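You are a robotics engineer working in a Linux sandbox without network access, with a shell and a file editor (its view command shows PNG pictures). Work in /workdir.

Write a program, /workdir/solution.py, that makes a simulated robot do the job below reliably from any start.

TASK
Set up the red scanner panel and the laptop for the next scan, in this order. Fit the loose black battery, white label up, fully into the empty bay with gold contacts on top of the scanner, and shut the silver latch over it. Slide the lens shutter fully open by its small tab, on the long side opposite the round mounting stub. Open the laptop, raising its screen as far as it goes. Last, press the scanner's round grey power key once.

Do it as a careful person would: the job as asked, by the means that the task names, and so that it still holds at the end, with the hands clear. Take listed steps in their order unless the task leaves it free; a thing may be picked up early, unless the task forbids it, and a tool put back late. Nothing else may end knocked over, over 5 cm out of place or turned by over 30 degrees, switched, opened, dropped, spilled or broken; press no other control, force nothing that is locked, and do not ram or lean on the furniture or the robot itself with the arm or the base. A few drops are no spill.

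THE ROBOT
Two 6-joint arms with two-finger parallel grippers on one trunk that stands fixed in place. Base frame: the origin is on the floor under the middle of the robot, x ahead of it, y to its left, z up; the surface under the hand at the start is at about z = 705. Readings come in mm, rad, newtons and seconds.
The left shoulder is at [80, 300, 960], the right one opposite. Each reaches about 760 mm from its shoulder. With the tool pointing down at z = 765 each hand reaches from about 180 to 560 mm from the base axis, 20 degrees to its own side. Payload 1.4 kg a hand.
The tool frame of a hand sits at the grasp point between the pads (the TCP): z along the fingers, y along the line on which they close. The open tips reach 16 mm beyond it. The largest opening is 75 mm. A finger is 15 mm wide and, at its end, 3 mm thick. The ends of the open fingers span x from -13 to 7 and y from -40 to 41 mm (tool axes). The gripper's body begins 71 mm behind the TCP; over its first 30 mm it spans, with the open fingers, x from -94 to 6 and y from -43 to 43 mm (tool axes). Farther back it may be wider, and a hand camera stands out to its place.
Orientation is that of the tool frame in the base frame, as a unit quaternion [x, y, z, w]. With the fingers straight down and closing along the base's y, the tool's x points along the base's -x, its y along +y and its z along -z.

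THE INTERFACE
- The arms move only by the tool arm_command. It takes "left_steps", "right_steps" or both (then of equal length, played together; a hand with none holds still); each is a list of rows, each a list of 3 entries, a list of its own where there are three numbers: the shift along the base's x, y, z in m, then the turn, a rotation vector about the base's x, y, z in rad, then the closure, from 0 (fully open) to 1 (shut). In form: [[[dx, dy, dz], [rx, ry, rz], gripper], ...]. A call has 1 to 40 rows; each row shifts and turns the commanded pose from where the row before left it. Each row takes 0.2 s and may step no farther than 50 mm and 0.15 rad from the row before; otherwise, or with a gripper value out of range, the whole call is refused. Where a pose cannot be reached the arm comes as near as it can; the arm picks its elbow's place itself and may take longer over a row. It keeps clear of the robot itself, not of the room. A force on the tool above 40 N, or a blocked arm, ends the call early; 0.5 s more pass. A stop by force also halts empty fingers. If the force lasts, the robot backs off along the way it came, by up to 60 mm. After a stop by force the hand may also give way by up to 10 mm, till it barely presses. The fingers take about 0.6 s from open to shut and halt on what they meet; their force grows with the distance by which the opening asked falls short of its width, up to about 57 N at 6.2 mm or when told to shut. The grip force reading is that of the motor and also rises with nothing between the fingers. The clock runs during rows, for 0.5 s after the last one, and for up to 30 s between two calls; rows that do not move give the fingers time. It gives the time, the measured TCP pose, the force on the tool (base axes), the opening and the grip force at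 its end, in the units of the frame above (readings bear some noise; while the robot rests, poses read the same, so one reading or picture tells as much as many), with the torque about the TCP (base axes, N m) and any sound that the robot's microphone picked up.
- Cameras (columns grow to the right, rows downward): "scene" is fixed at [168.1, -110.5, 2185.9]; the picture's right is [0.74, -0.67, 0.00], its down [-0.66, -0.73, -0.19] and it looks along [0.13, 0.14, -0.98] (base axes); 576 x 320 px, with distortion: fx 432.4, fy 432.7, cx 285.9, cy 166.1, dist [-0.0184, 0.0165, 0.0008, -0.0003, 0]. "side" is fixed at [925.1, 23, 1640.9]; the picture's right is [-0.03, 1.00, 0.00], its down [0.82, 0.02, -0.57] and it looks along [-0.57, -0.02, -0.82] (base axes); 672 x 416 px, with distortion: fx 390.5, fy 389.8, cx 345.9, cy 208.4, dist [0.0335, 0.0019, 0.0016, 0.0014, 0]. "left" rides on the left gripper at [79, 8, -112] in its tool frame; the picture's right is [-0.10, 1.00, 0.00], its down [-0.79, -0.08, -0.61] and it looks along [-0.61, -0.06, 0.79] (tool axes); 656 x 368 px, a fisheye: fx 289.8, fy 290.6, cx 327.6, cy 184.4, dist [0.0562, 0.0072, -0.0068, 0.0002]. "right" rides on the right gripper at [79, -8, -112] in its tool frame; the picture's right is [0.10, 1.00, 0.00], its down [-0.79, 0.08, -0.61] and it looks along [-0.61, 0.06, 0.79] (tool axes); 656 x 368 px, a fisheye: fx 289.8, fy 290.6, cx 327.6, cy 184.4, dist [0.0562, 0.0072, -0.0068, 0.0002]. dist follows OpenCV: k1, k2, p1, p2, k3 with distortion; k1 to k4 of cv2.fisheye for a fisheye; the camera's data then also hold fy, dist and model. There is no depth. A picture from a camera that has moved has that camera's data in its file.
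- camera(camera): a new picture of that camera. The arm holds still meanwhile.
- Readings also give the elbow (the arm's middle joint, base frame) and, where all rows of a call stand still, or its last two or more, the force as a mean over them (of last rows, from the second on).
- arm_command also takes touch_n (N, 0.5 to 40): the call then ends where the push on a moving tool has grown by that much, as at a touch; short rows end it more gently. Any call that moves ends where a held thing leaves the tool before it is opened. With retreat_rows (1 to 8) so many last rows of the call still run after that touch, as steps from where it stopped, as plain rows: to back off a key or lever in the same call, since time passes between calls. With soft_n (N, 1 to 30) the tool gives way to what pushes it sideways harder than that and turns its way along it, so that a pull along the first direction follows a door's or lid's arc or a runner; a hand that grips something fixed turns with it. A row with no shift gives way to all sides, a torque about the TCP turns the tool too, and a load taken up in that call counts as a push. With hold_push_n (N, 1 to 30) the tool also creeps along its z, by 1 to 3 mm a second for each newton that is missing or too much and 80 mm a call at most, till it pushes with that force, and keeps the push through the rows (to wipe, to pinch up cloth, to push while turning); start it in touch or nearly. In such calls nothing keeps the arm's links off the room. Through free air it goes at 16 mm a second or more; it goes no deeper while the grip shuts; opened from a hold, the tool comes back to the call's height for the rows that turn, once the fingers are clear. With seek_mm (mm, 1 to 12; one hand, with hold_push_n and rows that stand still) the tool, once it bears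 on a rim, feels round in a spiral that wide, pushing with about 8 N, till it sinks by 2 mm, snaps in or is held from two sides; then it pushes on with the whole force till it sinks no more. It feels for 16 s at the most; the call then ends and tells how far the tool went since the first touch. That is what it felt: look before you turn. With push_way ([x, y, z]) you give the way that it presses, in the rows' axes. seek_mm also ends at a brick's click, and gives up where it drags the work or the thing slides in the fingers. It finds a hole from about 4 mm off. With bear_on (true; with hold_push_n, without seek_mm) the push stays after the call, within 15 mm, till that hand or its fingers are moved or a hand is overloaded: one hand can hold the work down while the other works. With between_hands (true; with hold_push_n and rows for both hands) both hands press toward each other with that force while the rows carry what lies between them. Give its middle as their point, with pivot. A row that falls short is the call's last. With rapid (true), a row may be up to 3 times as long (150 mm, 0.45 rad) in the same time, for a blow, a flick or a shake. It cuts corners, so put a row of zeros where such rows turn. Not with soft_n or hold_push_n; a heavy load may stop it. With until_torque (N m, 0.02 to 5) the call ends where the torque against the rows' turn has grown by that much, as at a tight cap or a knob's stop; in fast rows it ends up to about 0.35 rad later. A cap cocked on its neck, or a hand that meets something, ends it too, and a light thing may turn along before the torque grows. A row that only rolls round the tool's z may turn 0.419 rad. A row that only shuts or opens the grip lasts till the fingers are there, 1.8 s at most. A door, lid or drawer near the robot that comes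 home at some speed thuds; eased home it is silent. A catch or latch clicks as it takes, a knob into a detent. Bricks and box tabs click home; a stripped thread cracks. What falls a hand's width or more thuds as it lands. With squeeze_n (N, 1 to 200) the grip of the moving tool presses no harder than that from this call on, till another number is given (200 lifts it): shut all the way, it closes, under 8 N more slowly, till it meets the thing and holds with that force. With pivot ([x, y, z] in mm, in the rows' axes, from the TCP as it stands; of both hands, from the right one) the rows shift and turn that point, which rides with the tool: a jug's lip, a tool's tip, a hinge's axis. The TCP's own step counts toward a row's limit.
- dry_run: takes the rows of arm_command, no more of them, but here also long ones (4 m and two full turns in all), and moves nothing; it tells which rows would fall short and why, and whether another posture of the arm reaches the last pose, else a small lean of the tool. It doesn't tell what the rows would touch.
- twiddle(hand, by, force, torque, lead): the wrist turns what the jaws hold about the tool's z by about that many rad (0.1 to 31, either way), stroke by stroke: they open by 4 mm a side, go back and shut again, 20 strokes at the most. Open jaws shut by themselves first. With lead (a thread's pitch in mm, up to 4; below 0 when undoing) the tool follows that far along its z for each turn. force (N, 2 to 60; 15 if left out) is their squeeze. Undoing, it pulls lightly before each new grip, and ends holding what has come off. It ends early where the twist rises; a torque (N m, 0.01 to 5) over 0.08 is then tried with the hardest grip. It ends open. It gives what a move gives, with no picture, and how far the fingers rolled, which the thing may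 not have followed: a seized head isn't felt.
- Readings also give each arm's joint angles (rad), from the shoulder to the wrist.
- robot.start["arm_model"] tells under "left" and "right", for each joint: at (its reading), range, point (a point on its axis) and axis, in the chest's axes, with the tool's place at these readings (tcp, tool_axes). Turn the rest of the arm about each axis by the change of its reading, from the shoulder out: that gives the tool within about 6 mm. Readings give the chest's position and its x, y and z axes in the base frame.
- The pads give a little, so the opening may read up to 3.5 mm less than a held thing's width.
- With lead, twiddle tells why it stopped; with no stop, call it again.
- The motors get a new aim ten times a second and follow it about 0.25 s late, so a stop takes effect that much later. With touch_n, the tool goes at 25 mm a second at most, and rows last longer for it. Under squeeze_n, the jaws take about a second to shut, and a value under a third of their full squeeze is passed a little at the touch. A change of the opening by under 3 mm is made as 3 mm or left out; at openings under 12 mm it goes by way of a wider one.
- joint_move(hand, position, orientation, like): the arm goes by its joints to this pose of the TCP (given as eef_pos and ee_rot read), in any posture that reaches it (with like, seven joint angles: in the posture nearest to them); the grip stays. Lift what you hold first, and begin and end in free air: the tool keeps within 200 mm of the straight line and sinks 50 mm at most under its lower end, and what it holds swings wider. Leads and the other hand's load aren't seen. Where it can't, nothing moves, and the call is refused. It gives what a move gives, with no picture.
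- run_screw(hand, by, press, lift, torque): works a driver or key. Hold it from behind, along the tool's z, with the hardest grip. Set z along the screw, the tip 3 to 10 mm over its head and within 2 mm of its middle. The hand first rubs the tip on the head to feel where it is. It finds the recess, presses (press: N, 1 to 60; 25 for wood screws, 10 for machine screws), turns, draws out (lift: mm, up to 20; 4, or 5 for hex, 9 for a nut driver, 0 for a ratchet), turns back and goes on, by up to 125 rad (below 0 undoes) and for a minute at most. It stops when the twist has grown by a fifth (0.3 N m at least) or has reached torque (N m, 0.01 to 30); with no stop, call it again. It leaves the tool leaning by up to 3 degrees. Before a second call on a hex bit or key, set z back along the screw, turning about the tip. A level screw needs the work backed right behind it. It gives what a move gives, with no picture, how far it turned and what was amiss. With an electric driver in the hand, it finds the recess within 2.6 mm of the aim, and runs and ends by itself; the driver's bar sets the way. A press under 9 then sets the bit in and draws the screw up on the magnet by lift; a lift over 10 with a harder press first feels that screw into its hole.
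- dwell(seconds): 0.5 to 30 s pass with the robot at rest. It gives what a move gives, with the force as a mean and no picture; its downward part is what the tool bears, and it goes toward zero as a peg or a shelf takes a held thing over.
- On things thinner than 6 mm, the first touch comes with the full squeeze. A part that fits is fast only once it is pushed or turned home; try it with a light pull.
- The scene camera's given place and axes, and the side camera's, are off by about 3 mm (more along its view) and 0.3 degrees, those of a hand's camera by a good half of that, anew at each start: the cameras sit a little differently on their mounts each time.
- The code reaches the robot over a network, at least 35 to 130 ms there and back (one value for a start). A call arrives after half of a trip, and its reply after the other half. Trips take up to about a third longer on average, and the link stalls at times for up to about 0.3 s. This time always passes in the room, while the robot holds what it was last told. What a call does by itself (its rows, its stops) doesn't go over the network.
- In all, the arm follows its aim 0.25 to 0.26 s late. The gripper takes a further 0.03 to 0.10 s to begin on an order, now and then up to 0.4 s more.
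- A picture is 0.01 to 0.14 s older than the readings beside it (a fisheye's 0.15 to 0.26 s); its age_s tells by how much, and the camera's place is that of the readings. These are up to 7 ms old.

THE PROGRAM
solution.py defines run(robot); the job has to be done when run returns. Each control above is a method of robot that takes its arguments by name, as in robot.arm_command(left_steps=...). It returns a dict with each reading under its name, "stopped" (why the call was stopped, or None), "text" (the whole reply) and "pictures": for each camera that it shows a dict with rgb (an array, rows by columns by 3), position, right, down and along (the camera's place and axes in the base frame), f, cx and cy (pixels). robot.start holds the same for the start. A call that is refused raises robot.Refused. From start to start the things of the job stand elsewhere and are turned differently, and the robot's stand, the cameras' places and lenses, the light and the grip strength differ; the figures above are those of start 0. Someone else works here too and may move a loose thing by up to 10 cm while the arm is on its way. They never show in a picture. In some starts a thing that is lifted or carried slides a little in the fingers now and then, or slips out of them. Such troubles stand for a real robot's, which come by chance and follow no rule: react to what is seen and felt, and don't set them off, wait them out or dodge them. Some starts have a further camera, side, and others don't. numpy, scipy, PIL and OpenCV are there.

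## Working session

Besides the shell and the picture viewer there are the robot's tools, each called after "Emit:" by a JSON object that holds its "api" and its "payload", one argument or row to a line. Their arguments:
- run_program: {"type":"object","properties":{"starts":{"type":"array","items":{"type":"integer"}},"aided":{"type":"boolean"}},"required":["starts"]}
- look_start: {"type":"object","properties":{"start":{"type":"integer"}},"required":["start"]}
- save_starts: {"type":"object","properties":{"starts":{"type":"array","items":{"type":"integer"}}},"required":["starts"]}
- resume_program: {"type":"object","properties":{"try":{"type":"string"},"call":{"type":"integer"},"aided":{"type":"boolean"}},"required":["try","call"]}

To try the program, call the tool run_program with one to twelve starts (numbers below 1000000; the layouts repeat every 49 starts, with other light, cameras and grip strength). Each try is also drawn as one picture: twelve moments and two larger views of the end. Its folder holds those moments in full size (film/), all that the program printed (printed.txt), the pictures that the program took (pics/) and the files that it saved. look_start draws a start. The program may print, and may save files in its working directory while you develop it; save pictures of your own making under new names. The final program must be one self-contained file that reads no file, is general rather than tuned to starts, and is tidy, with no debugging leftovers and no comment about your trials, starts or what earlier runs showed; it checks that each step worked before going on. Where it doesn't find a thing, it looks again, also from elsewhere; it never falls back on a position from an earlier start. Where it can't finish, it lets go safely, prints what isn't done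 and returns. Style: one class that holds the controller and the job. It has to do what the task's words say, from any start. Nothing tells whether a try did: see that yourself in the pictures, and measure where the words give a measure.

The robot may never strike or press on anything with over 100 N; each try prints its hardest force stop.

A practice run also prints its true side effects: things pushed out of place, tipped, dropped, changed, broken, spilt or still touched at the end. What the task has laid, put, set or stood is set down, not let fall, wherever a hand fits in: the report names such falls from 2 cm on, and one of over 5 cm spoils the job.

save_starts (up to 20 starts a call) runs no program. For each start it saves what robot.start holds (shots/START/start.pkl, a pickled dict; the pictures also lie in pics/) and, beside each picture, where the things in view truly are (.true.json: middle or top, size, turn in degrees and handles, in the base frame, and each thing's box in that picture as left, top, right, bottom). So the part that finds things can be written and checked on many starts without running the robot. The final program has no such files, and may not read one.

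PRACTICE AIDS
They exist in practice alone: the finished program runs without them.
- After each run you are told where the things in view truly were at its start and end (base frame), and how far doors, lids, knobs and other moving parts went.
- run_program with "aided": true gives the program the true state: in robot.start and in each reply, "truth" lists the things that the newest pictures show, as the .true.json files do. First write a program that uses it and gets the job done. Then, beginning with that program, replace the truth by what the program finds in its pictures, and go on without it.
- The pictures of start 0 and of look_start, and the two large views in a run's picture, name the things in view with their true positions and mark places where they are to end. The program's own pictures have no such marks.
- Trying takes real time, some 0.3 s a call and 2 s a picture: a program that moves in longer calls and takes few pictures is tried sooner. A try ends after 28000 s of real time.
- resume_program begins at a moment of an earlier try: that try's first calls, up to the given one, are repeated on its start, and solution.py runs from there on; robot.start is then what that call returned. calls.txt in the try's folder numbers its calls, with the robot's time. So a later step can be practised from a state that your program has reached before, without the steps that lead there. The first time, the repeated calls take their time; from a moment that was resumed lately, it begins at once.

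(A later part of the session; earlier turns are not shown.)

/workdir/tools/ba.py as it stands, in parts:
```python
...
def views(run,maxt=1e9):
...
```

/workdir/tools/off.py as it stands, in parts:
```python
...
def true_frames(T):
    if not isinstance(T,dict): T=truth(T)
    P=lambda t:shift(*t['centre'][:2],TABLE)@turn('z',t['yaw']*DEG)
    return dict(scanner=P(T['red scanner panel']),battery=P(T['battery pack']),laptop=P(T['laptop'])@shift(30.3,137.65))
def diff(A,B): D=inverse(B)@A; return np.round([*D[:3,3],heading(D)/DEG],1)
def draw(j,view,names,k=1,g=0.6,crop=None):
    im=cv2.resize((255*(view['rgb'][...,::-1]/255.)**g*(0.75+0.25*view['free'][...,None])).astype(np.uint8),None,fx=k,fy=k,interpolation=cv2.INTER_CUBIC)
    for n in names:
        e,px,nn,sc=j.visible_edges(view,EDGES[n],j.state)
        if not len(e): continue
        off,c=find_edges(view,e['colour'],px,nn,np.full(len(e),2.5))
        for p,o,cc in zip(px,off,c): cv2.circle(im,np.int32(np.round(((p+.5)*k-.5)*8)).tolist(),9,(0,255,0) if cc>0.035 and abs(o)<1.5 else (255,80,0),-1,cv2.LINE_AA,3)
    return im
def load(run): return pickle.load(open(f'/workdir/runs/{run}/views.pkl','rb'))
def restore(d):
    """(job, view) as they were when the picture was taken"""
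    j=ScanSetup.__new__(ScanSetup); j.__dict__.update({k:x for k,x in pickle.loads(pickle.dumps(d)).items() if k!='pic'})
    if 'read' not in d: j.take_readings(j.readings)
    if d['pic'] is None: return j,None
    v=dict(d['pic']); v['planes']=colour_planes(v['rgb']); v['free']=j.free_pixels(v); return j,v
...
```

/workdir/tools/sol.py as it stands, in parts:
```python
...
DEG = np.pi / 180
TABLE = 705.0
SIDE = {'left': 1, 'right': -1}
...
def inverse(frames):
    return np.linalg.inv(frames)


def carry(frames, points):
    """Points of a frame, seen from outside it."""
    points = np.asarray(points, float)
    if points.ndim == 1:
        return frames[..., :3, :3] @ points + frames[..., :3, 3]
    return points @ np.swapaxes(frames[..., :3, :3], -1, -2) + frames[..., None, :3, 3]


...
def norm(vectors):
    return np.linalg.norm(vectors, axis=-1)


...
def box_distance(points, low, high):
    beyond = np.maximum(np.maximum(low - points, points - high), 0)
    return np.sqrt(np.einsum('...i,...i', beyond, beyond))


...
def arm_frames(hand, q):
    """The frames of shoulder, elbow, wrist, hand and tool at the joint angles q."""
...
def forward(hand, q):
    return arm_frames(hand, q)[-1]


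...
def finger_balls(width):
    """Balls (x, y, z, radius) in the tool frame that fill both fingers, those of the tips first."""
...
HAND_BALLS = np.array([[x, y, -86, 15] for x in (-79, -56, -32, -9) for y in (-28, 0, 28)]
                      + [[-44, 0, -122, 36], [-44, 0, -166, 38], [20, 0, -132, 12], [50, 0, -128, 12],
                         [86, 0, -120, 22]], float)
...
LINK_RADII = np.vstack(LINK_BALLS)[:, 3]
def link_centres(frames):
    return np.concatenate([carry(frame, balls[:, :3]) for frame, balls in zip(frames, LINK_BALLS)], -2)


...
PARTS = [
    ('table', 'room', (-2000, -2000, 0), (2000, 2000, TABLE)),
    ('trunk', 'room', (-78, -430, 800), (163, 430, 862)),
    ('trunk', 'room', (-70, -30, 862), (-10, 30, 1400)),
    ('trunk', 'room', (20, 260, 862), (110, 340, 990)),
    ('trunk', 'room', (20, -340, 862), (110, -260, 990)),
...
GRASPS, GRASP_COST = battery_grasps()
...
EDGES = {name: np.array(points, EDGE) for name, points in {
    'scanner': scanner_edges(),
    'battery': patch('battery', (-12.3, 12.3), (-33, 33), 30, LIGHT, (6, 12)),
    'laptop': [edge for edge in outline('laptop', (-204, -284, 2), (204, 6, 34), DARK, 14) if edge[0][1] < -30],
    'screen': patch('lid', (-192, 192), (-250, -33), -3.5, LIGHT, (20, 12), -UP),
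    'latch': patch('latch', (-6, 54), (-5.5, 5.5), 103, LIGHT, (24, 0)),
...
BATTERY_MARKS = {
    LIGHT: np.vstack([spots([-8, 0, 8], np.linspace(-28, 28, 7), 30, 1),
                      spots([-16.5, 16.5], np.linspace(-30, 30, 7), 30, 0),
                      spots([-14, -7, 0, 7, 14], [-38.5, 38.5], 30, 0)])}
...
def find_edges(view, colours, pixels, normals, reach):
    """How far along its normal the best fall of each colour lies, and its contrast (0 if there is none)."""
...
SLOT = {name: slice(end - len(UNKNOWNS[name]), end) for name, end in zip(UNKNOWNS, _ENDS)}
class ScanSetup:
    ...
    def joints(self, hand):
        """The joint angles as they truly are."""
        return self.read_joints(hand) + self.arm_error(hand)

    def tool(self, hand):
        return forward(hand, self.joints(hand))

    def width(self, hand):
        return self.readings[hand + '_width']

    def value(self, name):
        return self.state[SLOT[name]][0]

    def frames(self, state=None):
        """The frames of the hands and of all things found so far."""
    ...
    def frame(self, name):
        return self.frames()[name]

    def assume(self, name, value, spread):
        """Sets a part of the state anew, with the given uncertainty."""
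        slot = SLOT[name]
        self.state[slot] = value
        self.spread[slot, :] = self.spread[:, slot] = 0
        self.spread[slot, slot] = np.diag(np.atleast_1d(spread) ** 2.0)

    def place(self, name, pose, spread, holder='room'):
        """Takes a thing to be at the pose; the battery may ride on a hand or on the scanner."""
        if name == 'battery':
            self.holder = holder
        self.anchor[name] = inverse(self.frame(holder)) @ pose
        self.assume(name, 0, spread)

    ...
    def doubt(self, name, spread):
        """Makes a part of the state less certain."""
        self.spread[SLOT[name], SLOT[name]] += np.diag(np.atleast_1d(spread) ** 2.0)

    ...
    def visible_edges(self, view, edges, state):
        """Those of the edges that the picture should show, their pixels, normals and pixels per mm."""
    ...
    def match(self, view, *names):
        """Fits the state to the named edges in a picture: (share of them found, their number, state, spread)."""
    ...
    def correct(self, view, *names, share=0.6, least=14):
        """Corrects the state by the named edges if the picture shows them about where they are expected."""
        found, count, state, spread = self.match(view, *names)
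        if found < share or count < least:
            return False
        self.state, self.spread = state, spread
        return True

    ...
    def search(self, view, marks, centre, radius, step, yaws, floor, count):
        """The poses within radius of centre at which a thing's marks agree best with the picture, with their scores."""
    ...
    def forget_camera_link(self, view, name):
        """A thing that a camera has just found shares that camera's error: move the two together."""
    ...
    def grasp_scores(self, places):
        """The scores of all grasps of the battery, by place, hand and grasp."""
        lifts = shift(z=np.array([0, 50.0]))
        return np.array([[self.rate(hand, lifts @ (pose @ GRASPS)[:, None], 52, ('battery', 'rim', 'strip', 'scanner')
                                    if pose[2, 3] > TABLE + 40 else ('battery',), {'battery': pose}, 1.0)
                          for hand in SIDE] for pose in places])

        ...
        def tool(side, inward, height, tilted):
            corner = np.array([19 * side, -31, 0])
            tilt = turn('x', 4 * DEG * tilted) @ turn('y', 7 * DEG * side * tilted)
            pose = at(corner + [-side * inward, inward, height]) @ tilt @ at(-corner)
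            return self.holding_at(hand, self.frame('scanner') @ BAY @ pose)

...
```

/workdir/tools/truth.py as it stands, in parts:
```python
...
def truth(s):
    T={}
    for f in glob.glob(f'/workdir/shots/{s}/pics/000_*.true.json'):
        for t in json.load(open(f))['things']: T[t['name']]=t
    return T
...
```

```bash
cd /workdir; tools/pr 026_start18 200 | head -60; echo; tools/pr 026_start47 200 | head -30
```

```text
/workdir/runs/026_start18
  detect scene scanner True
  detect scene laptop True
DONE find the scanner and the laptop t8
  see 6 right ('scanner',) 0.88 64 True
pick right pitch 30 [  0. -10.  29.] battery at [ 4.465e+02 -1.495e+02  7.051e+02  0.000e+00  0.000e+00  1.000e-01]
  see 7 right ('scanner',) 0.93 54 True
  see 8 right ('scanner',) 0.86 48 True
  see 9 right ('scanner',) 0.68 36 True
  detect right battery False
  detect right battery False
  see 10 right ('scanner',) 1.00 13 False
pick right pitch 40 [ 0.  0. 28.] battery at [ 4.428e+02 -1.461e+02  7.051e+02  0.000e+00  0.000e+00  1.000e-01]
  see 11 right ('scanner',) 0.77 47 True
  see 12 right ('scanner',) 0.92 22 True
  detect right battery False
  detect right battery False
  see 13 right ('scanner',) 0.85 78 True
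pick right pitch 30 [  0. -10.  29.] battery at [ 4.435e+02 -1.498e+02  7.051e+02 -0.000e+00  0.000e+00  3.000e-01]
  see 14 right ('scanner',) 0.88 49 True
  see 15 right ('scanner',) 0.70 37 True
  detect right battery False
  detect right battery False
  see 16 right ('scanner',) 1.00 12 False
pick right pitch 40 [ 0.  0. 28.] battery at [ 4.422e+02 -1.468e+02  7.051e+02  0.000e+00  0.000e+00  3.000e-01]
  see 17 right ('scanner',) 0.75 46 True
  see 18 right ('scanner',) 0.85 22 True
  detect right battery False
  detect right battery False
  see 19 right ('scanner',) 0.85 81 True
pick right pitch 30 [  0. -10.  29.] battery at [ 4.427e+02 -1.498e+02  7.051e+02 -0.000e+00  0.000e+00  4.000e-01]
  see 20 right ('scanner',) 0.88 50 True
  see 21 right ('scanner',) 0.67 35 True
  detect right battery False
  detect right battery False
  see 22 right ('scanner',) 1.00 12 False
pick right pitch 40 [ 0.  0. 28.] battery at [ 4.415e+02 -1.473e+02  7.051e+02  0.000e+00 -0.000e+00  3.000e-01]
  see 23 right ('scanner',) 0.74 45 True
  see 24 right ('scanner',) 0.85 33 True
  detect right battery False
  detect right battery False
  see 25 right ('scanner',) 0.84 77 True
pick right pitch 30 [  0. -10.  29.] battery at [ 4.417e+02 -1.494e+02  7.051e+02  0.000e+00  0.000e+00  4.000e-01]
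  see 26 right ('scanner',) 0.89 51 True
  see 27 right ('scanner',) 0.69 37 True
  detect right battery False
  detect right battery False
  see 28 right ('scanner',) 1.00 12 False
pick right pitch 40 [ 0.  0. 28.] battery at [ 4.407e+02 -1.485e+02  7.050e+02  0.000e+00 -0.000e+00  4.000e-01]
  see 29 right ('scanner',) 0.74 45 True
  see 30 right ('scanner',) 0.85 22 True
  detect right battery False
  detect right battery False
  see 31 right ('scanner',) 0.85 76 True
pick right pitch 30 [  0. -10.  29.] battery at [ 4.412e+02 -1.493e+02  7.051e+02  0.000e+00  0.000e+00  4.000e-01]
  see 32 right ('scanner',) 0.89 51 True
  see 33 right ('scanner',) 0.70 37 True
  detect right battery False
  detect right battery False
  see 34 right ('scanner',) 1.00 12 False

/workdir/runs/026_start47
  detect scene scanner True
  detect scene laptop False
  detect side laptop True
DONE find the scanner and the laptop t8
  see 6 right ('scanner',) 0.88 59 True
pick right pitch 40 [ 0.  0. 28.] battery at [ 4.509e+02 -1.435e+02  7.051e+02  0.000e+00  0.000e+00 -4.000e-01]
  see 7 right ('scanner',) 0.94 74 True
  see 8 right ('scanner',) 0.59 35 False
  see 9 right ('scanner',) 1.00 18 True
  detect right battery False
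  detect right battery False
  see 10 right ('scanner',) 0.88 58 True
pick right pitch 30 [  0. -20.  29.] battery at [ 4.497e+02 -1.456e+02  7.051e+02 -0.000e+00  0.000e+00  1.000e-01]
  see 11 right ('scanner',) 0.79 49 True
  see 12 right ('scanner',) 0.66 38 True
  detect right battery False
  detect right battery False
  see 13 right ('scanner',) 0.00 0 False
pick right pitch 40 [ 0.  0. 28.] battery at [ 4.482e+02 -1.408e+02  7.050e+02  0.000e+00  0.000e+00  3.000e-01]
  see 14 right ('scanner',) 0.71 40 True
  see 15 right ('scanner',) 0.95 18 True
  detect right battery False
  detect right battery False
  see 16 right ('scanner',) 0.88 59 True
pick right pitch 30 [  0. -20.  29.] battery at [ 4.496e+02 -1.450e+02  7.051e+02  0.000e+00  0.000e+00  1.000e-01]
  see 17 right ('scanner',) 0.77 48 True
  see 18 right ('scanner',) 0.61 35 True
  detect right battery False
  detect right battery False
```

```bash
cd /workdir; tools/py <<'E'
ims=[]
for run,ks in (('026_start18',(8,9,11,12)),('026_start47',(8,9,11,12)),('026_start27',(8,9,11,12))):
    V=load(run)
    for k in ks:
        j,v=restore(V[k])
        if v['name'] not in SIDE or 'battery' not in j.anchor: continue
        j.correct(v,'scanner')
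        near=j.frame('battery')[:3,3]
        m=j.match(v,'battery')
        out=[]
        st=(j.state.copy(), j.spread.copy(), dict(j.anchor), j.holder)
        for score,pose in j.search(v,BATTERY_MARKS,near[:2],140,3.5,np.arange(0,180,10)*DEG,TABLE,3):
            j.place('battery',pose,[3,3,.5,.005,.005,.1]); j.forget_camera_link(v,'battery')
            s,f,_,_=j.match(v,'battery'); out.append('%.2f/%.2f/%d d%.0f'%(score,s,f,norm(pose[:2,3]-near[:2])))
            j.state,j.spread=st[0].copy(),st[1].copy()
        j.state,j.spread,j.anchor,j.holder=st
        print(run,k,'plain %.2f %d'%m[:2],out)
        j.state=m[2]
        ims.append(draw(j,v,['battery'],1,0.8))
rows=[np.hstack(ims[i:i+2]) for i in range(0,min(8,len(ims)),2)]
cv2.imwrite('/workdir/v/a.png',np.vstack(rows))
E
```

```text
026_start18 8 plain 1.00 36 ['0.75/1.00/36 d5', '0.68/0.00/0 d82', '0.58/0.31/11 d52']
026_start18 9 plain 1.00 36 ['0.66/0.04/1 d92', '0.57/0.00/0 d115', '0.54/0.41/12 d171']
026_start18 11 plain 1.00 36 ['0.85/1.00/36 d0', '0.68/0.08/3 d60', '0.58/0.74/17 d28']
026_start18 12 plain 1.00 36 ['0.78/0.57/12 d119', '0.69/0.56/9 d142', '0.69/0.52/12 d94']
026_start47 8 plain 1.00 36 ['0.80/1.00/36 d7', '0.58/0.07/2 d74', '0.49/0.39/14 d188']
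026_start47 9 plain 1.00 36 ['0.64/0.21/6 d87', '0.56/0.53/19 d161', '0.55/0.00/0 d88']
026_start47 11 plain 1.00 36 ['0.81/1.00/36 d4', '0.63/0.00/0 d89', '0.59/0.42/15 d186']
026_start47 12 plain 1.00 36 ['0.77/0.75/15 d188', '0.68/0.45/10 d163', '0.61/0.18/6 d99']
026_start27 8 plain 1.00 36 ['0.78/0.47/17 d165', '0.69/1.00/36 d5', '0.62/0.22/8 d137']
026_start27 9 plain 1.00 36 ['0.79/0.62/15 d126', '0.74/0.04/1 d107', '0.68/0.29/9 d102']
026_start27 11 plain 1.00 36 ['0.67/1.00/36 d4', '0.66/0.39/14 d153', '0.58/0.17/4 d81']
026_start27 12 plain 1.00 36 ['0.79/0.64/14 d131', '0.74/0.03/1 d107', '0.70/0.00/0 d52']
```

View /workdir/v/a.png

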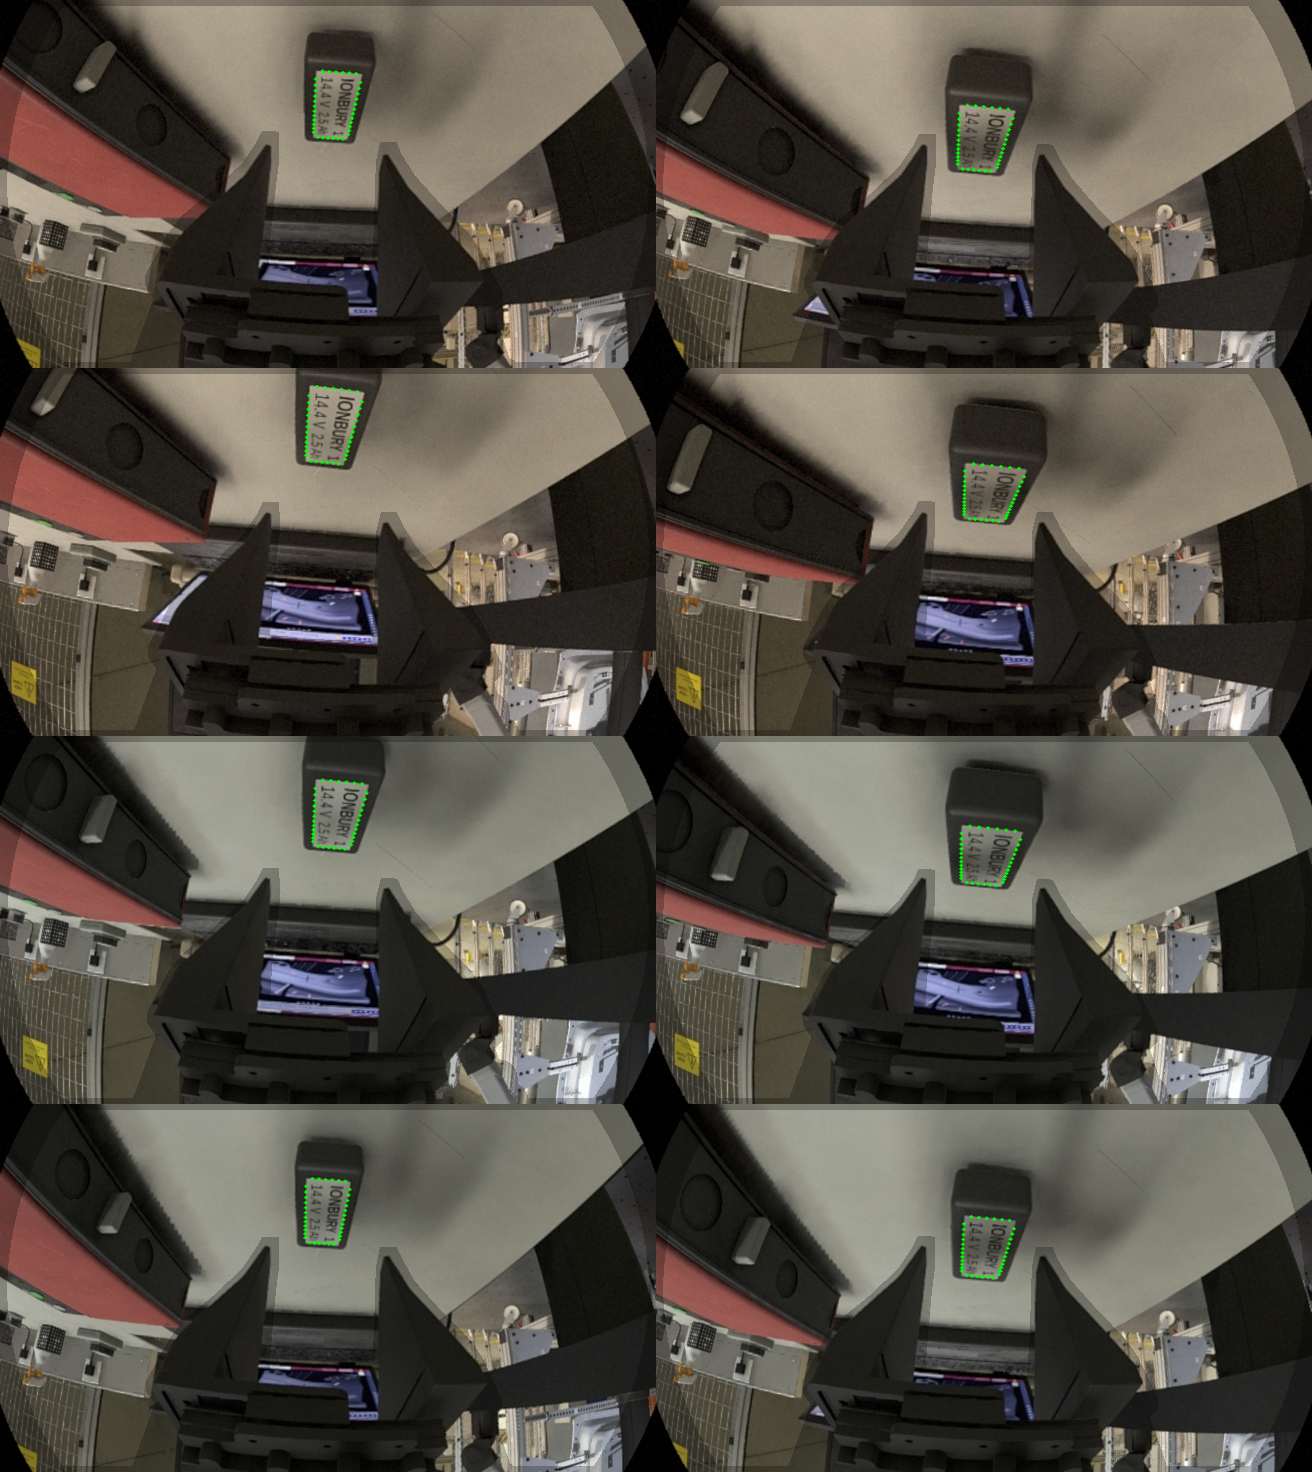

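```bash
cd /workdir; tools/pr 026_start10 260 | head -50; grep -n "" runs/026_start10/calls.txt | sed -n 14,40p | cut -c1-200
```

```text
/workdir/runs/026_start10
  detect scene scanner True
  detect scene laptop True
DONE find the scanner and the laptop t8
  see 6 left ('scanner',) 0.67 16 True
pick right pitch -10 [ 0.  0. 29.] battery at [301.2 191.4 705.1   0.    0.  -90.1]
  see 7 right ('scanner',) 0.97 85 True
  see 8 right ('scanner',) 0.71 44 True
  !! right 37.8 stopped in row 4 (right hand): the arm was blocked (hand on something outside); the commanded pose is now the measured one 
  see 9 right ('scanner',) 0.74 67 True
  !! right 41.6 stopped in row 5 (right hand): the force on the tool passed its limit at 43 N (the readings are from after the stop); the commanded pose is now the measured one 
  see 10 right ('battery',) 1.00 31 True
  see 10 right ('scanner',) 0.71 29 True
set down at [ 26.8 -31.3  71.1   0.    0.   45.1]
Mishap: the battery slipped out of the fingers
  see 12 scene ('scanner',) 0.86 107 True
  see 12 side ('scanner',) 0.87 94 True
  see 14 scene ('laptop',) 0.94 33 True
  see 14 side ('laptop',) 1.00 23 True
  see 15 right ('scanner',) 0.96 81 True
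pick left pitch 10 [ 0.  0. 29.] battery at [404.1 -16.2 776.   -0.    0.   76.3]
  see 16 left ('scanner',) 0.97 67 True
  see 17 left ('scanner',) 1.00 94 True
  see 18 left ('scanner',) 1.00 96 True
  see 19 left ('battery',) 1.00 36 True
  see 19 left ('scanner',) 1.00 92 True
  see 20 left ('battery',) 1.00 36 True
  see 20 left ('scanner',) 0.94 95 True
  see 21 left ('battery',) 1.00 36 True
  see 21 left ('scanner',) 0.98 42 True
hover in bay [ 5.2  2.9 13.6  3.7 -7.3  0.1]
down in bay [ 4.9  2.1 11.   3.7 -7.2 -0.3]
  HEARD 101.9 snap
in in bay [-1.2 -1.9 -0.1 -0.4 -0.3 -0.3]
  see 22 left ('battery',) 1.00 36 True
  see 22 left ('scanner',) 0.97 37 True
end in bay [-0.9 -1.2  0.4 -0.4 -0.4 -0.2]
  see 23 left ('scanner', 'battery') 0.89 131 True
left in bay [-0.5 -0.9 -0.8 -0.8 -0.6 -0.1]
DONE fit the battery t107
  see 24 left ('scanner',) 1.00 101 True
  see 25 left ('scanner',) 1.00 100 True
push 1/3 of 73 0.0 N soft 6.4 w 0.0 l t120 err [0.5 0.4 0.7] [-0.2 -0.3 -0.1] F [3.8, -3.6, -0.6] w 0.0 44.6
push 4/4 of 73 1.8 N soft 6.5 w 0.2 l t121 err [-0.3 -0.3  1.1] [ 0.  -0.1 -0.4] F [4.8, -6.0, -1.1] w 0.0 45.0
push 11/10 of 73 1.8 N soft 7.0 w 0.4 l t122 err [-0.6  0.3  0.7] [0.2 0.3 0. ] F [4.2, -4.0, -0.8] w 0.0 44.3
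push 29/25 of 73 1.7 N soft 8.0 w 0.6 l t124 err [-0.9 -1.1 -0.5] [ 0.7  0.7 -0.2] F [1.6, -2.2, -0.4] w 0.0 44.5
push 46/43 of 73 1.2 N soft 8.2 w 0.4 l t125 err [-1.1 -1.5 -1.1] [-0.1  0.6 -0.1] F [0.1, -1.6, -0.3] w 0.0 44.5
push 61/60 of 73 0.8 N soft 7.7 w 0.1 l t126 err [-0.6 -2.6 -0.4] [-0.6  0.1 -0.2] F [4.9, -2.5, -0.6] w 0.0 44.7
  HEARD 127.3 click
push 66/64 of 73 0.7 N soft 7.5 w 0.0 l t127 err [-1.2 -2.  -0.5] [-0.4  0.5 -0.3] F [5.2, -2.6, -1.5] w 0.0 44.7
14:14 22.9 s arm_command
15:15 23.0 s camera
16:16 24.7 s arm_command
17:17 32.7 s arm_command
18:18 32.8 s camera
19:19 34.6 s arm_command
20:20 36.2 s arm_command
21:21 37.8 s arm_command
22:22 37.9 s camera
23:23 40.1 s arm_command
24:24 41.6 s arm_command
25:25 43.6 s arm_command
26:26 45.2 s arm_command
27:27 46.6 s arm_command
28:28 46.7 s camera
29:29 54.9 s arm_command
30:30 55.7 s arm_command
31:31 59.7 s arm_command
32:32 59.8 s camera
33:33 59.9 s camera
34:34 60.2 s camera
35:35 60.3 s camera
36:36 64.1 s arm_command
37:37 64.2 s camera
38:38 68.5 s arm_command
39:39 72.5 s arm_command
40:40 72.6 s camera
```

```bash
cd /workdir; tools/py <<'E'
V=load('026_start10'); ims=[]
T=truth('/workdir/shots/10/pics/000_scene.true.json') if 0 else None
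for k in (7,8,9,10,11,15):
    j,v=restore(V[k]); print(k,v['name'],j.readings['t'], np.round(j.tool('right')[:3,3]), np.round(j.joints('right')/DEG), j.width('right'))
    ims.append(cv2.resize(draw(j,v,[],1,0.7),(656,368)))
    q=j.joints('right'); fr=j.frames(); arm=arm_frames('right',q)
    balls=np.vstack([finger_balls(j.width('right')),HAND_BALLS]); c=np.vstack([carry(arm[-1],balls[:,:3]),link_centres(arm)]); r=np.r_[balls[:,3],LINK_RADII]
    for part,name,low,high in PARTS:
        if name in fr:
            d=box_distance(carry(inverse(fr[name]),c),low,high)-r
            if d.min()<25: print('    ',part,d.min().round(1),d.argmin(),len(balls),np.round(c[d.argmin()]))
cv2.imwrite('/workdir/v/a.png',np.vstack([np.hstack(ims[i:i+2]) for i in (0,2,4)]))
C=pickle.load(open('/workdir/runs/026_start10/calls.pkl','rb'))
for c in C:
    if 30<c[1]<61: print(c[0],c[1],np.round((c[2]-c[3])/DEG,1),np.round(forward(c[0],c[3])[:3,3]),c[4],c[5],c[6])
E
```

```text
7 right 22.9 [416. -29. 904.] [25. 42. 70. 69. 70. 84.] 74.9
     trunk 5.3 95 95 [ 133. -266. 1027.]
8 right 32.7 [303. 190. 803.] [  71.   69.   41.   68.  100. -108.] 58.1
     trunk 20.1 95 95 [  94. -202.  993.]
     strip 14.2 2 95 [305. 159. 789.]
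     rim 10.3 0 95 [310. 159. 789.]
9 right 37.8 [302. 177. 799.] [  72.   73.   33.   76.  105. -107.] 58.1
     trunk 23.2 95 95 [  92. -199.  986.]
     strip 14.0 2 95 [305. 145. 788.]
     rim 7.9 0 95 [309. 145. 789.]
10 right 46.6 [299. 199. 754.] [  71.   74.   40.   62.   98. -109.] 38.5
     trunk 22.8 95 95 [  94. -199.  985.]
     strip 15.2 38 95 [297. 174. 778.]
     rim 19.9 48 95 [292. 172. 789.]
     battery 0.2 24 95 [284. 177. 758.]
11 scene 59.7 [ 238. -473. 1071.] [-44. -31. 113.  55.  89.  -3.] 0.0
     trunk 9.2 95 95 [  41. -282. 1037.]
15 right 64.1 [422. -45. 917.] [22. 41. 68. 72. 70. 82.] 0.0
     trunk 6.3 95 95 [ 133. -270. 1028.]
right 32.7 [ 0.4  0.7  0.7 -1.7 -0.2 -0.5] [296. 195. 803.] [-1.3, -7.9, 0.3] [-0.04, 0.0, -0.04] 58.1
right 34.6 [-0.1  5.1 -0.4 -6.3 -3.1 -1.2] [296. 195. 798.] [-5.5, -9.9, 14.2] [-0.38, 0.05, -0.17] 58.4
right 36.2 [ -1.1   7.6   2.3 -13.8  -6.9  -2.3] [296. 196. 796.] [-7.3, -8.3, 24.5] [-0.86, 0.09, -0.31] 58.8
right 37.8 [0. 0. 0. 0. 0. 0.] [295. 182. 798.] [-0.7, 0.0, 1.5] [-0.11, -0.03, -0.01] 58.1
right 40.1 [ -1.1   6.    2.1 -13.5  -5.9  -2. ] [295. 185. 794.] [-8.5, -7.6, 24.5] [-1.09, -0.04, -0.26] 58.8
right 41.6 [0. 0. 0. 0. 0. 0.] [295. 170. 795.] [-2.5, -4.1, 0.9] [-0.1, -0.05, -0.09] 58.1
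right 43.6 [ 0.1 -0.3  1.1  1.4  1.5 -0. ] [298. 222. 732.] [-0.9, -3.3, 4.3] [-0.07, 0.03, -0.06] 58.1
right 45.2 [ 0.1 -0.3  1.1  1.6  1.5 -0. ] [298. 222. 731.] [0.5, 4.6, 2.0] [-0.24, 0.19, -0.05] 38.5
right 46.6 [ 0.5 -2.4 -0.5  4.   3.2  0.8] [293. 210. 755.] [2.4, 7.8, -4.3] [0.07, 0.03, 0.03] 38.5
right 55.7 [-0. -0.  0.  0.  0. -0.] [402.  -3. 825.] [0.0, -0.2, -0.1] [0.0, 0.02, -0.01] 0.0
right 59.7 [ 0.1 -0.2  0.5 -0.6  0.4 -0. ] [ 246. -472. 1072.] [1.4, 0.4, 2.2] [0.04, -0.02, -0.03] 0.0
```

View /workdir/v/a.png

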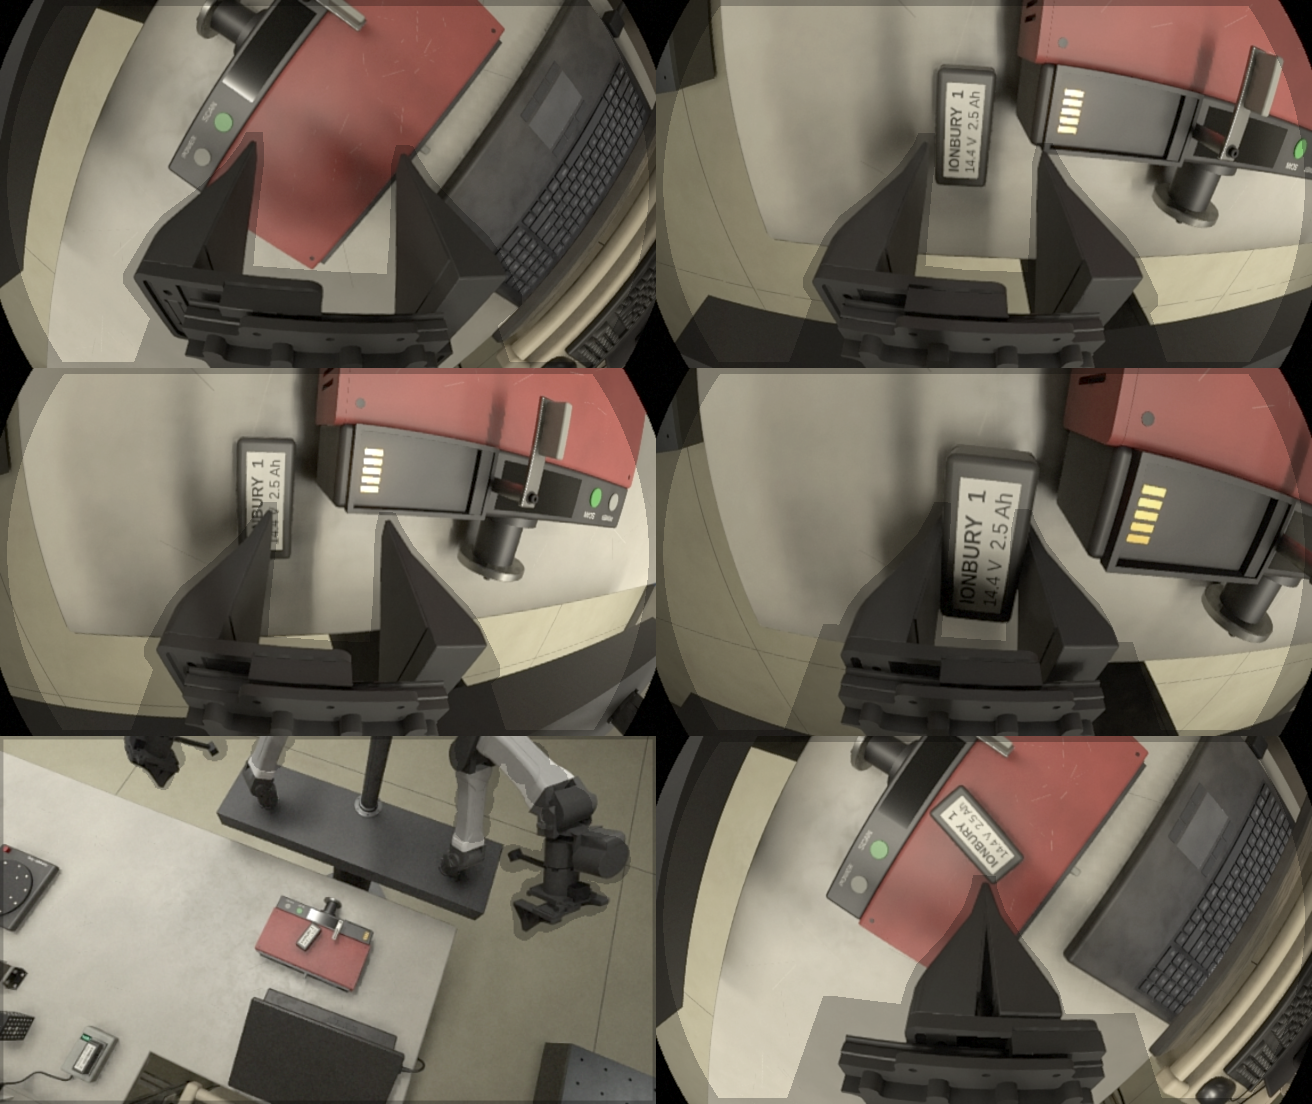

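```bash
cd /workdir; ls shots/10/pics; tools/py <<'E'
V=load('026_start10')
TF=true_frames('/workdir/shots/10/pics/000_scene.true.json') if 0 else None
import json
try:
    T=truth(10); TF=true_frames(T); print('true', diff(TF['battery'],TF['scanner']))
except Exception as e: print(e)
for k in (6,7,8,9,10):
    j,v=restore(V[k])
    if 'battery' not in j.anchor: continue
    print(k,diff(j.frame('battery'),j.frame('scanner')), np.round(j.frame('scanner')[:3,3]), np.round(j.frame('battery')[:3,3]))
    sc=j.grasp_scores([j.frame('battery')])[0]
    for h in range(2):
        ok=np.flatnonzero(np.isfinite(sc[h])); print('  ',h,[(int(round(np.arcsin(-GRASPS[i,2,0])/DEG)),int(GRASPS[i,1,3]),round(sc[h,i],1)) for i in ok])
E
sed -n 1,30p tools/truth.py
```

```text
000_left.json
000_left.png
000_left.true.json
000_right.json
000_right.png
000_right.true.json
000_scene.json
000_scene.png
000_scene.true.json
000_side.json
000_side.png
000_side.true.json
true [-75. 194.   0. -90.]
6 [-7.460e+01  1.927e+02  1.000e-01  8.950e+01] [376.  -1. 705.] [302. 192. 705.]
   0 []
   1 [(-10, 0, np.float64(8.1)), (-10, 10, np.float64(10.5)), (-10, 20, np.float64(11.0)), (0, 20, np.float64(8.6))]
7 [-78.5 191.5   0.4 -89.8] [379.  -0. 705.] [301. 191. 705.]
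   0 []
   1 [(-10, -20, np.float64(10.1)), (0, -20, np.float64(9.2)), (-10, -10, np.float64(10.2)), (0, -10, np.float64(7.9)), (-10, 0, np.float64(8.6))]
8 [-78.3 191.5   0.4 -89.8] [377.   2. 705.] [300. 194. 705.]
   0 []
   1 [(-10, -20, np.float64(9.1)), (0, -20, np.float64(8.6)), (-10, -10, np.float64(10.4)), (-10, 0, np.float64(8.8))]
9 [-75.5 198.9   0.6 -90. ] [376.   3. 704.] [302. 203. 705.]
   0 []
   1 [(-10, -20, np.float64(8.9)), (-10, -10, np.float64(8.0)), (-10, 0, np.float64(6.9)), (-20, 10, np.float64(8.9))]
10 [-80.1 197.5  25.9 -89.8] [377.   2. 704.] [298. 200. 730.]
   0 [(-10, -20, np.float64(10.5)), (0, -20, np.float64(13.4)), (-10, -10, np.float64(10.5)), (0, -10, np.float64(13.3)), (-10, 0, np.float64(10.4)), (0, 0, np.float64(13.2)), (10, 0, np.float64(12.9)), (0, 10, np.float64(13.1)), (10, 10, np.float64(13.9)), (0, 20, np.float64(9.8)), (10, 20, np.float64(13.6)), (20, 20, np.float64(13.1))]
   1 [(-10, -20, np.float64(7.7)), (-20, -10, np.float64(8.1)), (-10, -10, np.float64(9.1)), (-20, 0, np.float64(10.9)), (-10, 0, np.float64(8.1)), (-20, 10, np.float64(10.4)), (-10, 10, np.float64(6.6)), (-20, 20, np.float64(9.0))]
import json,pickle,numpy as np,glob
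def truth(s):
    T={}
    for f in glob.glob(f'/workdir/shots/{s}/pics/000_*.true.json'):
        for t in json.load(open(f))['things']: T[t['name']]=t
    return T
def Rz(a): c,s=np.cos(a),np.sin(a); return np.array([[c,-s,0],[s,c,0],[0,0,1]])
```

```bash
cd /workdir; tools/lg 026_start10 | cut -c1-420 | tail -42
```

```text
/workdir/runs/026_start10; pick right pitch -10 [ 0 0 29] ;  !! right 37.8 the arm was blocked (hand on something outside);  !! right 41.6 F 43 N; 
Mishap: the battery slipped out of the fingers; pick left pitch 10 [ 0 0 29] ; DONE fit the battery t107; latch 90 t139; DONE shut the latch t139; shutter 36.5 t173; DONE open the shutter t173; 
lid 30.4 laptop [723.4 165.5 705.6 -0 0 -87.3] t179; 
drag laptop left [-180 -217.9] load [ 0 -14.8 5.9] to [ 5.6 -44.5 0 0 0 14.3] t179;  see 33 left ('screen',) 0.00 0 False; 
dragged [ 3.6 -44 0.1 0 0 12.8]; from home [ 3.6 -44 0.1 0 0 12.8] t231; 
stroke left [30 94] [-124 -242 -6.2 6.2 -102.6 -145.5] t231;  scan lid False 0.82 49 value 93.0;  scan lid False 0.80 48 value 93.0; 
lid 92.1 laptop [676.6 160.2 705.8 0 0 -75.5] t290; 
stroke left [ 92 106] [-186 -210 -4.2 -7.9 -5.5 -0.6] t290;  see 52 side ('laptop',) 0.68 45 False; 
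lid 104.9 laptop [677.6 160 705.7 0 0 -75.8] t314; 
stroke left [105 110] [-186 -170 -4.2 4.9 -5.6 -1.2] t314; 
lid 109.0 laptop [677.5 161.3 705.4 0 0 -75.7] t333; 
stroke left [109 114] [-186 -135 -4.3 9 -5.5 -1.4] t333; 
lid 113.8 laptop [677.2 162.2 705.3 0 0 -75.6] t351; 
stroke left [114 119] [-186 -110 -4.4 13.8 -5.4 -1.6] t351; 
lid 118.5 laptop [677.1 162.9 705.2 0 0 -75.6] t369; 
stroke left [119 133] [-186 -88 -4.5 18.5 -5.3 -1.8] t369;  !! left 388.6 the arm was blocked (hand on something outside); 
drag laptop left [-183.1 -297.6] load [ 4.1 16.5 0 ] to [12.5 37.4 0 0 0 -9.1] t395;  !! left 423.7 the arm was blocked (hand on something outside);  !! left 437.9 the arm was blocked (hand on something outside);  !! left 452.6 the arm was blocked (hand on something outside);  !! left 468.2 the arm was blocked (hand on something outside); 
dragged [-5.6 13 -0.3 0 0 -3.9]; from home [-11.4 -26.6 -0.7 -0 0 7.1] t475; 
Not done: open the laptop, press the power key; 
```

```bash
cd /workdir; tools/pr 026_start10 200 | grep -n -B4 -A3 "scan lid False" | cut -c1-150; tools/py <<'E'
V=load('026_start10'); ims=[]
for k,d in enumerate(V):
    if d['pic'] is not None and d['pic']['name'] in SIDE and 255<d['readings']['t']<292:
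        j,v=restore(d); j.assume('lid',92*DEG,3*DEG); m=j.match(v,'screen'); j.state=m[2]; print(k,d['readings']['t'],m[:2],j.value('lid')/DEG)
        ims.append(draw(j,v,['screen'],1,0.8))
cv2.imwrite('/workdir/v/a.png',np.hstack(ims[-3:]))
E
```

```text
126-  see 38 side ('laptop',) 0.96 26 True
127-lid by tip 93.0 t278
128-  see 41 scene ('laptop',) 1.00 65 True
129-  see 41 side ('laptop',) 0.75 48 True
130:  scan lid False 0.82 49 value 93.0
131-       laptop [677.2 160.3 -75.7]
132-  see 44 scene ('laptop',) 1.00 65 True
133-  see 44 side ('laptop',) 0.75 48 True
134:  scan lid False 0.80 48 value 93.0
135-       laptop [677.1 160.3 -75.7]
136-  see 47 scene ('laptop',) 1.00 31 True
137-  see 47 side ('laptop',) 0.92 23 True
39 283.8 (np.float64(0.8166666666666667), 49) 91.87981133195952
42 286.6 (np.float64(0.75), 45) 92.20679735749515
45 289.5 (np.float64(0.94), 47) 91.95454829831789
```

View /workdir/v/a.png

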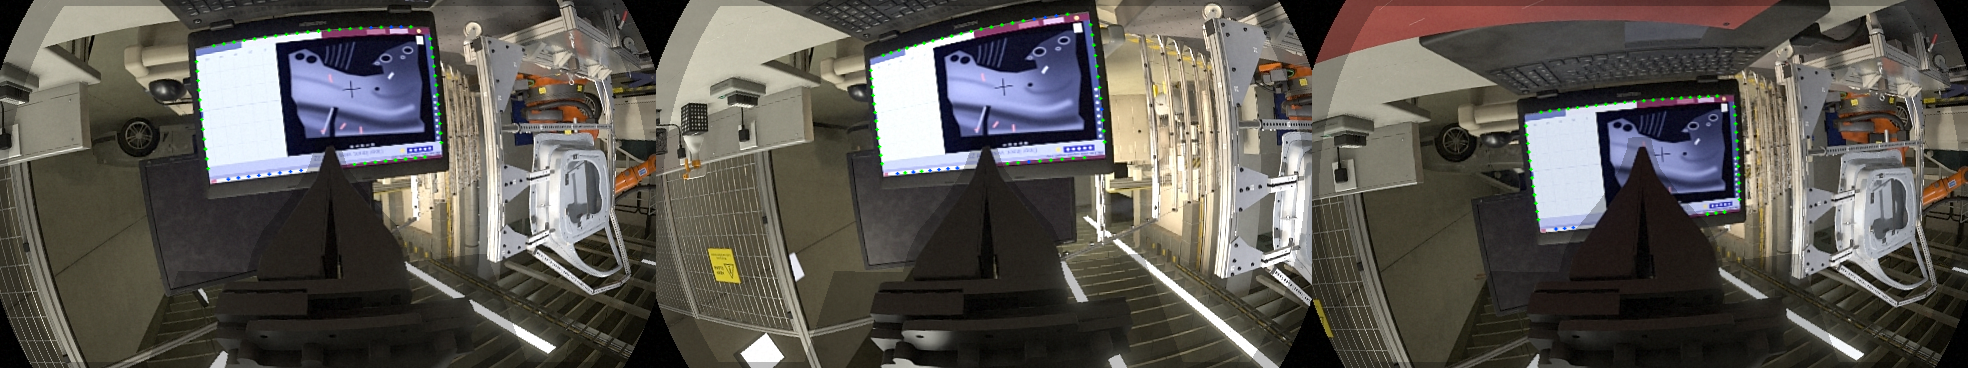

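```bash
cd /workdir; tools/py <<'E'
import glob,os
res={}
rows=[]
for run in sorted(os.listdir('/workdir/runs')):
    if run[:3] not in ('022','026') or not os.path.exists(f'/workdir/runs/{run}/views.pkl'): continue
    V=load(run)
    for k,d in enumerate(V[:-3]):
        if d['pic'] is None or d['pic']['name'] not in SIDE: continue
        if not (V[k+1]['pic'] and V[k+1]['pic']['name']=='scene' and V[k+1]['readings']['t']==d['readings']['t']): continue
        j,v=restore(d)
        if 'laptop' not in j.anchor: continue
        j2,_=restore(dict(V[min(k+3,len(V)-1)],pic=None))
        j.state[SLOT['laptop']]=j2.state[SLOT['laptop']]; j.anchor['laptop']=j2.anchor['laptop']; j.assume('lid',j2.value('lid'),3*DEG); j.doubt('laptop',[3,3,0,0,0,.01])
        m=j.match(v,'screen')
        if m[1]<25: continue
        e,px,nn,sc=j.visible_edges(v,EDGES['screen'],m[2]); off,c=find_edges(v,e['colour'],px,nn,np.full(len(e),5.))
        o=[]
        for nm,sel in (('top',e['point'][:,1]==-250),('bot',e['point'][:,1]==-33),('l',e['point'][:,0]==-192),('r',e['point'][:,0]==192)):
            s=sel&(c>0.035); o.append(np.median(off[s]/sc[s]) if s.sum()>3 else np.nan)
        rows.append([m[2][SLOT['lid']][0]/DEG,m[0],m[1]]+o)
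R=np.array(rows); R=R[R[:,0].argsort()]
np.set_printoptions(suppress=True,linewidth=150); print(np.round(R[::2],2)); print(np.nanmedian(R,0))
E
```

```text
[[ 25.18   0.62  40.     0.05  -0.15  -0.77  -0.13]
 [ 25.43   0.58  37.     0.04   0.05  -1.04   1.94]
 [ 25.93   0.61  39.    -0.1    0.14  -1.51  -0.06]
 [ 28.77   1.    64.    -0.03   0.04  -0.07  -0.01]
 [ 29.3    1.    64.     0.01   0.04  -0.08   0.01]
 [ 29.67   1.    61.     0.2    0.07  -0.03   0.  ]
 [ 29.99   1.    62.     0.03   0.18   0.03  -0.09]
 [ 30.2    0.41  26.     0.03   0.12  -4.11  -1.75]
 [ 30.35   1.    62.     0.12  -0.01  -0.08   0.09]
 [ 30.76   1.    61.     0.04   0.07   0.06   0.14]
 [ 30.98   1.    59.     0.03   0.13  -0.11  -0.02]
 [ 32.69   0.67  43.     0.37   0.03  -1.04   1.21]
 [ 91.5    0.89  54.     0.1   -0.12   0.19  -0.01]
 [ 92.21   0.94  47.     1.29  -0.23   0.16   0.19]
 [ 96.56   0.87  53.    -0.1   -0.19   0.22   0.11]
 [ 97.31   0.85  51.     1.29  -0.17   0.16  -0.04]
 [105.45   0.87  53.    -0.85  -0.3    0.66   0.17]
 [109.49   0.97  59.    -1.15  -0.     0.49   0.13]
 [113.95   0.95  58.    -1.24  -0.     0.54   0.09]
 [124.02   0.98  60.    -1.08   0.03   0.48   0.06]
 [129.21   0.97  59.     0.35   0.16   0.06  -0.13]
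 [129.38   1.    61.    -0.54   0.15   0.44   0.02]
 [129.52   1.    61.     0.31   0.1    0.47  -0.05]
 [129.57   1.    60.     0.11   0.08   0.02  -0.3 ]
 [129.89   1.    61.     0.62   0.1   -0.12  -0.3 ]
 [130.     1.    61.     0.37  -0.1   -0.02  -0.22]
 [130.09   0.93  56.    -0.19  -0.06   0.39   0.08]]
[92.85867904  0.96693989 58.5         0.03061247  0.04979086  0.02208736 -0.00564659]
```

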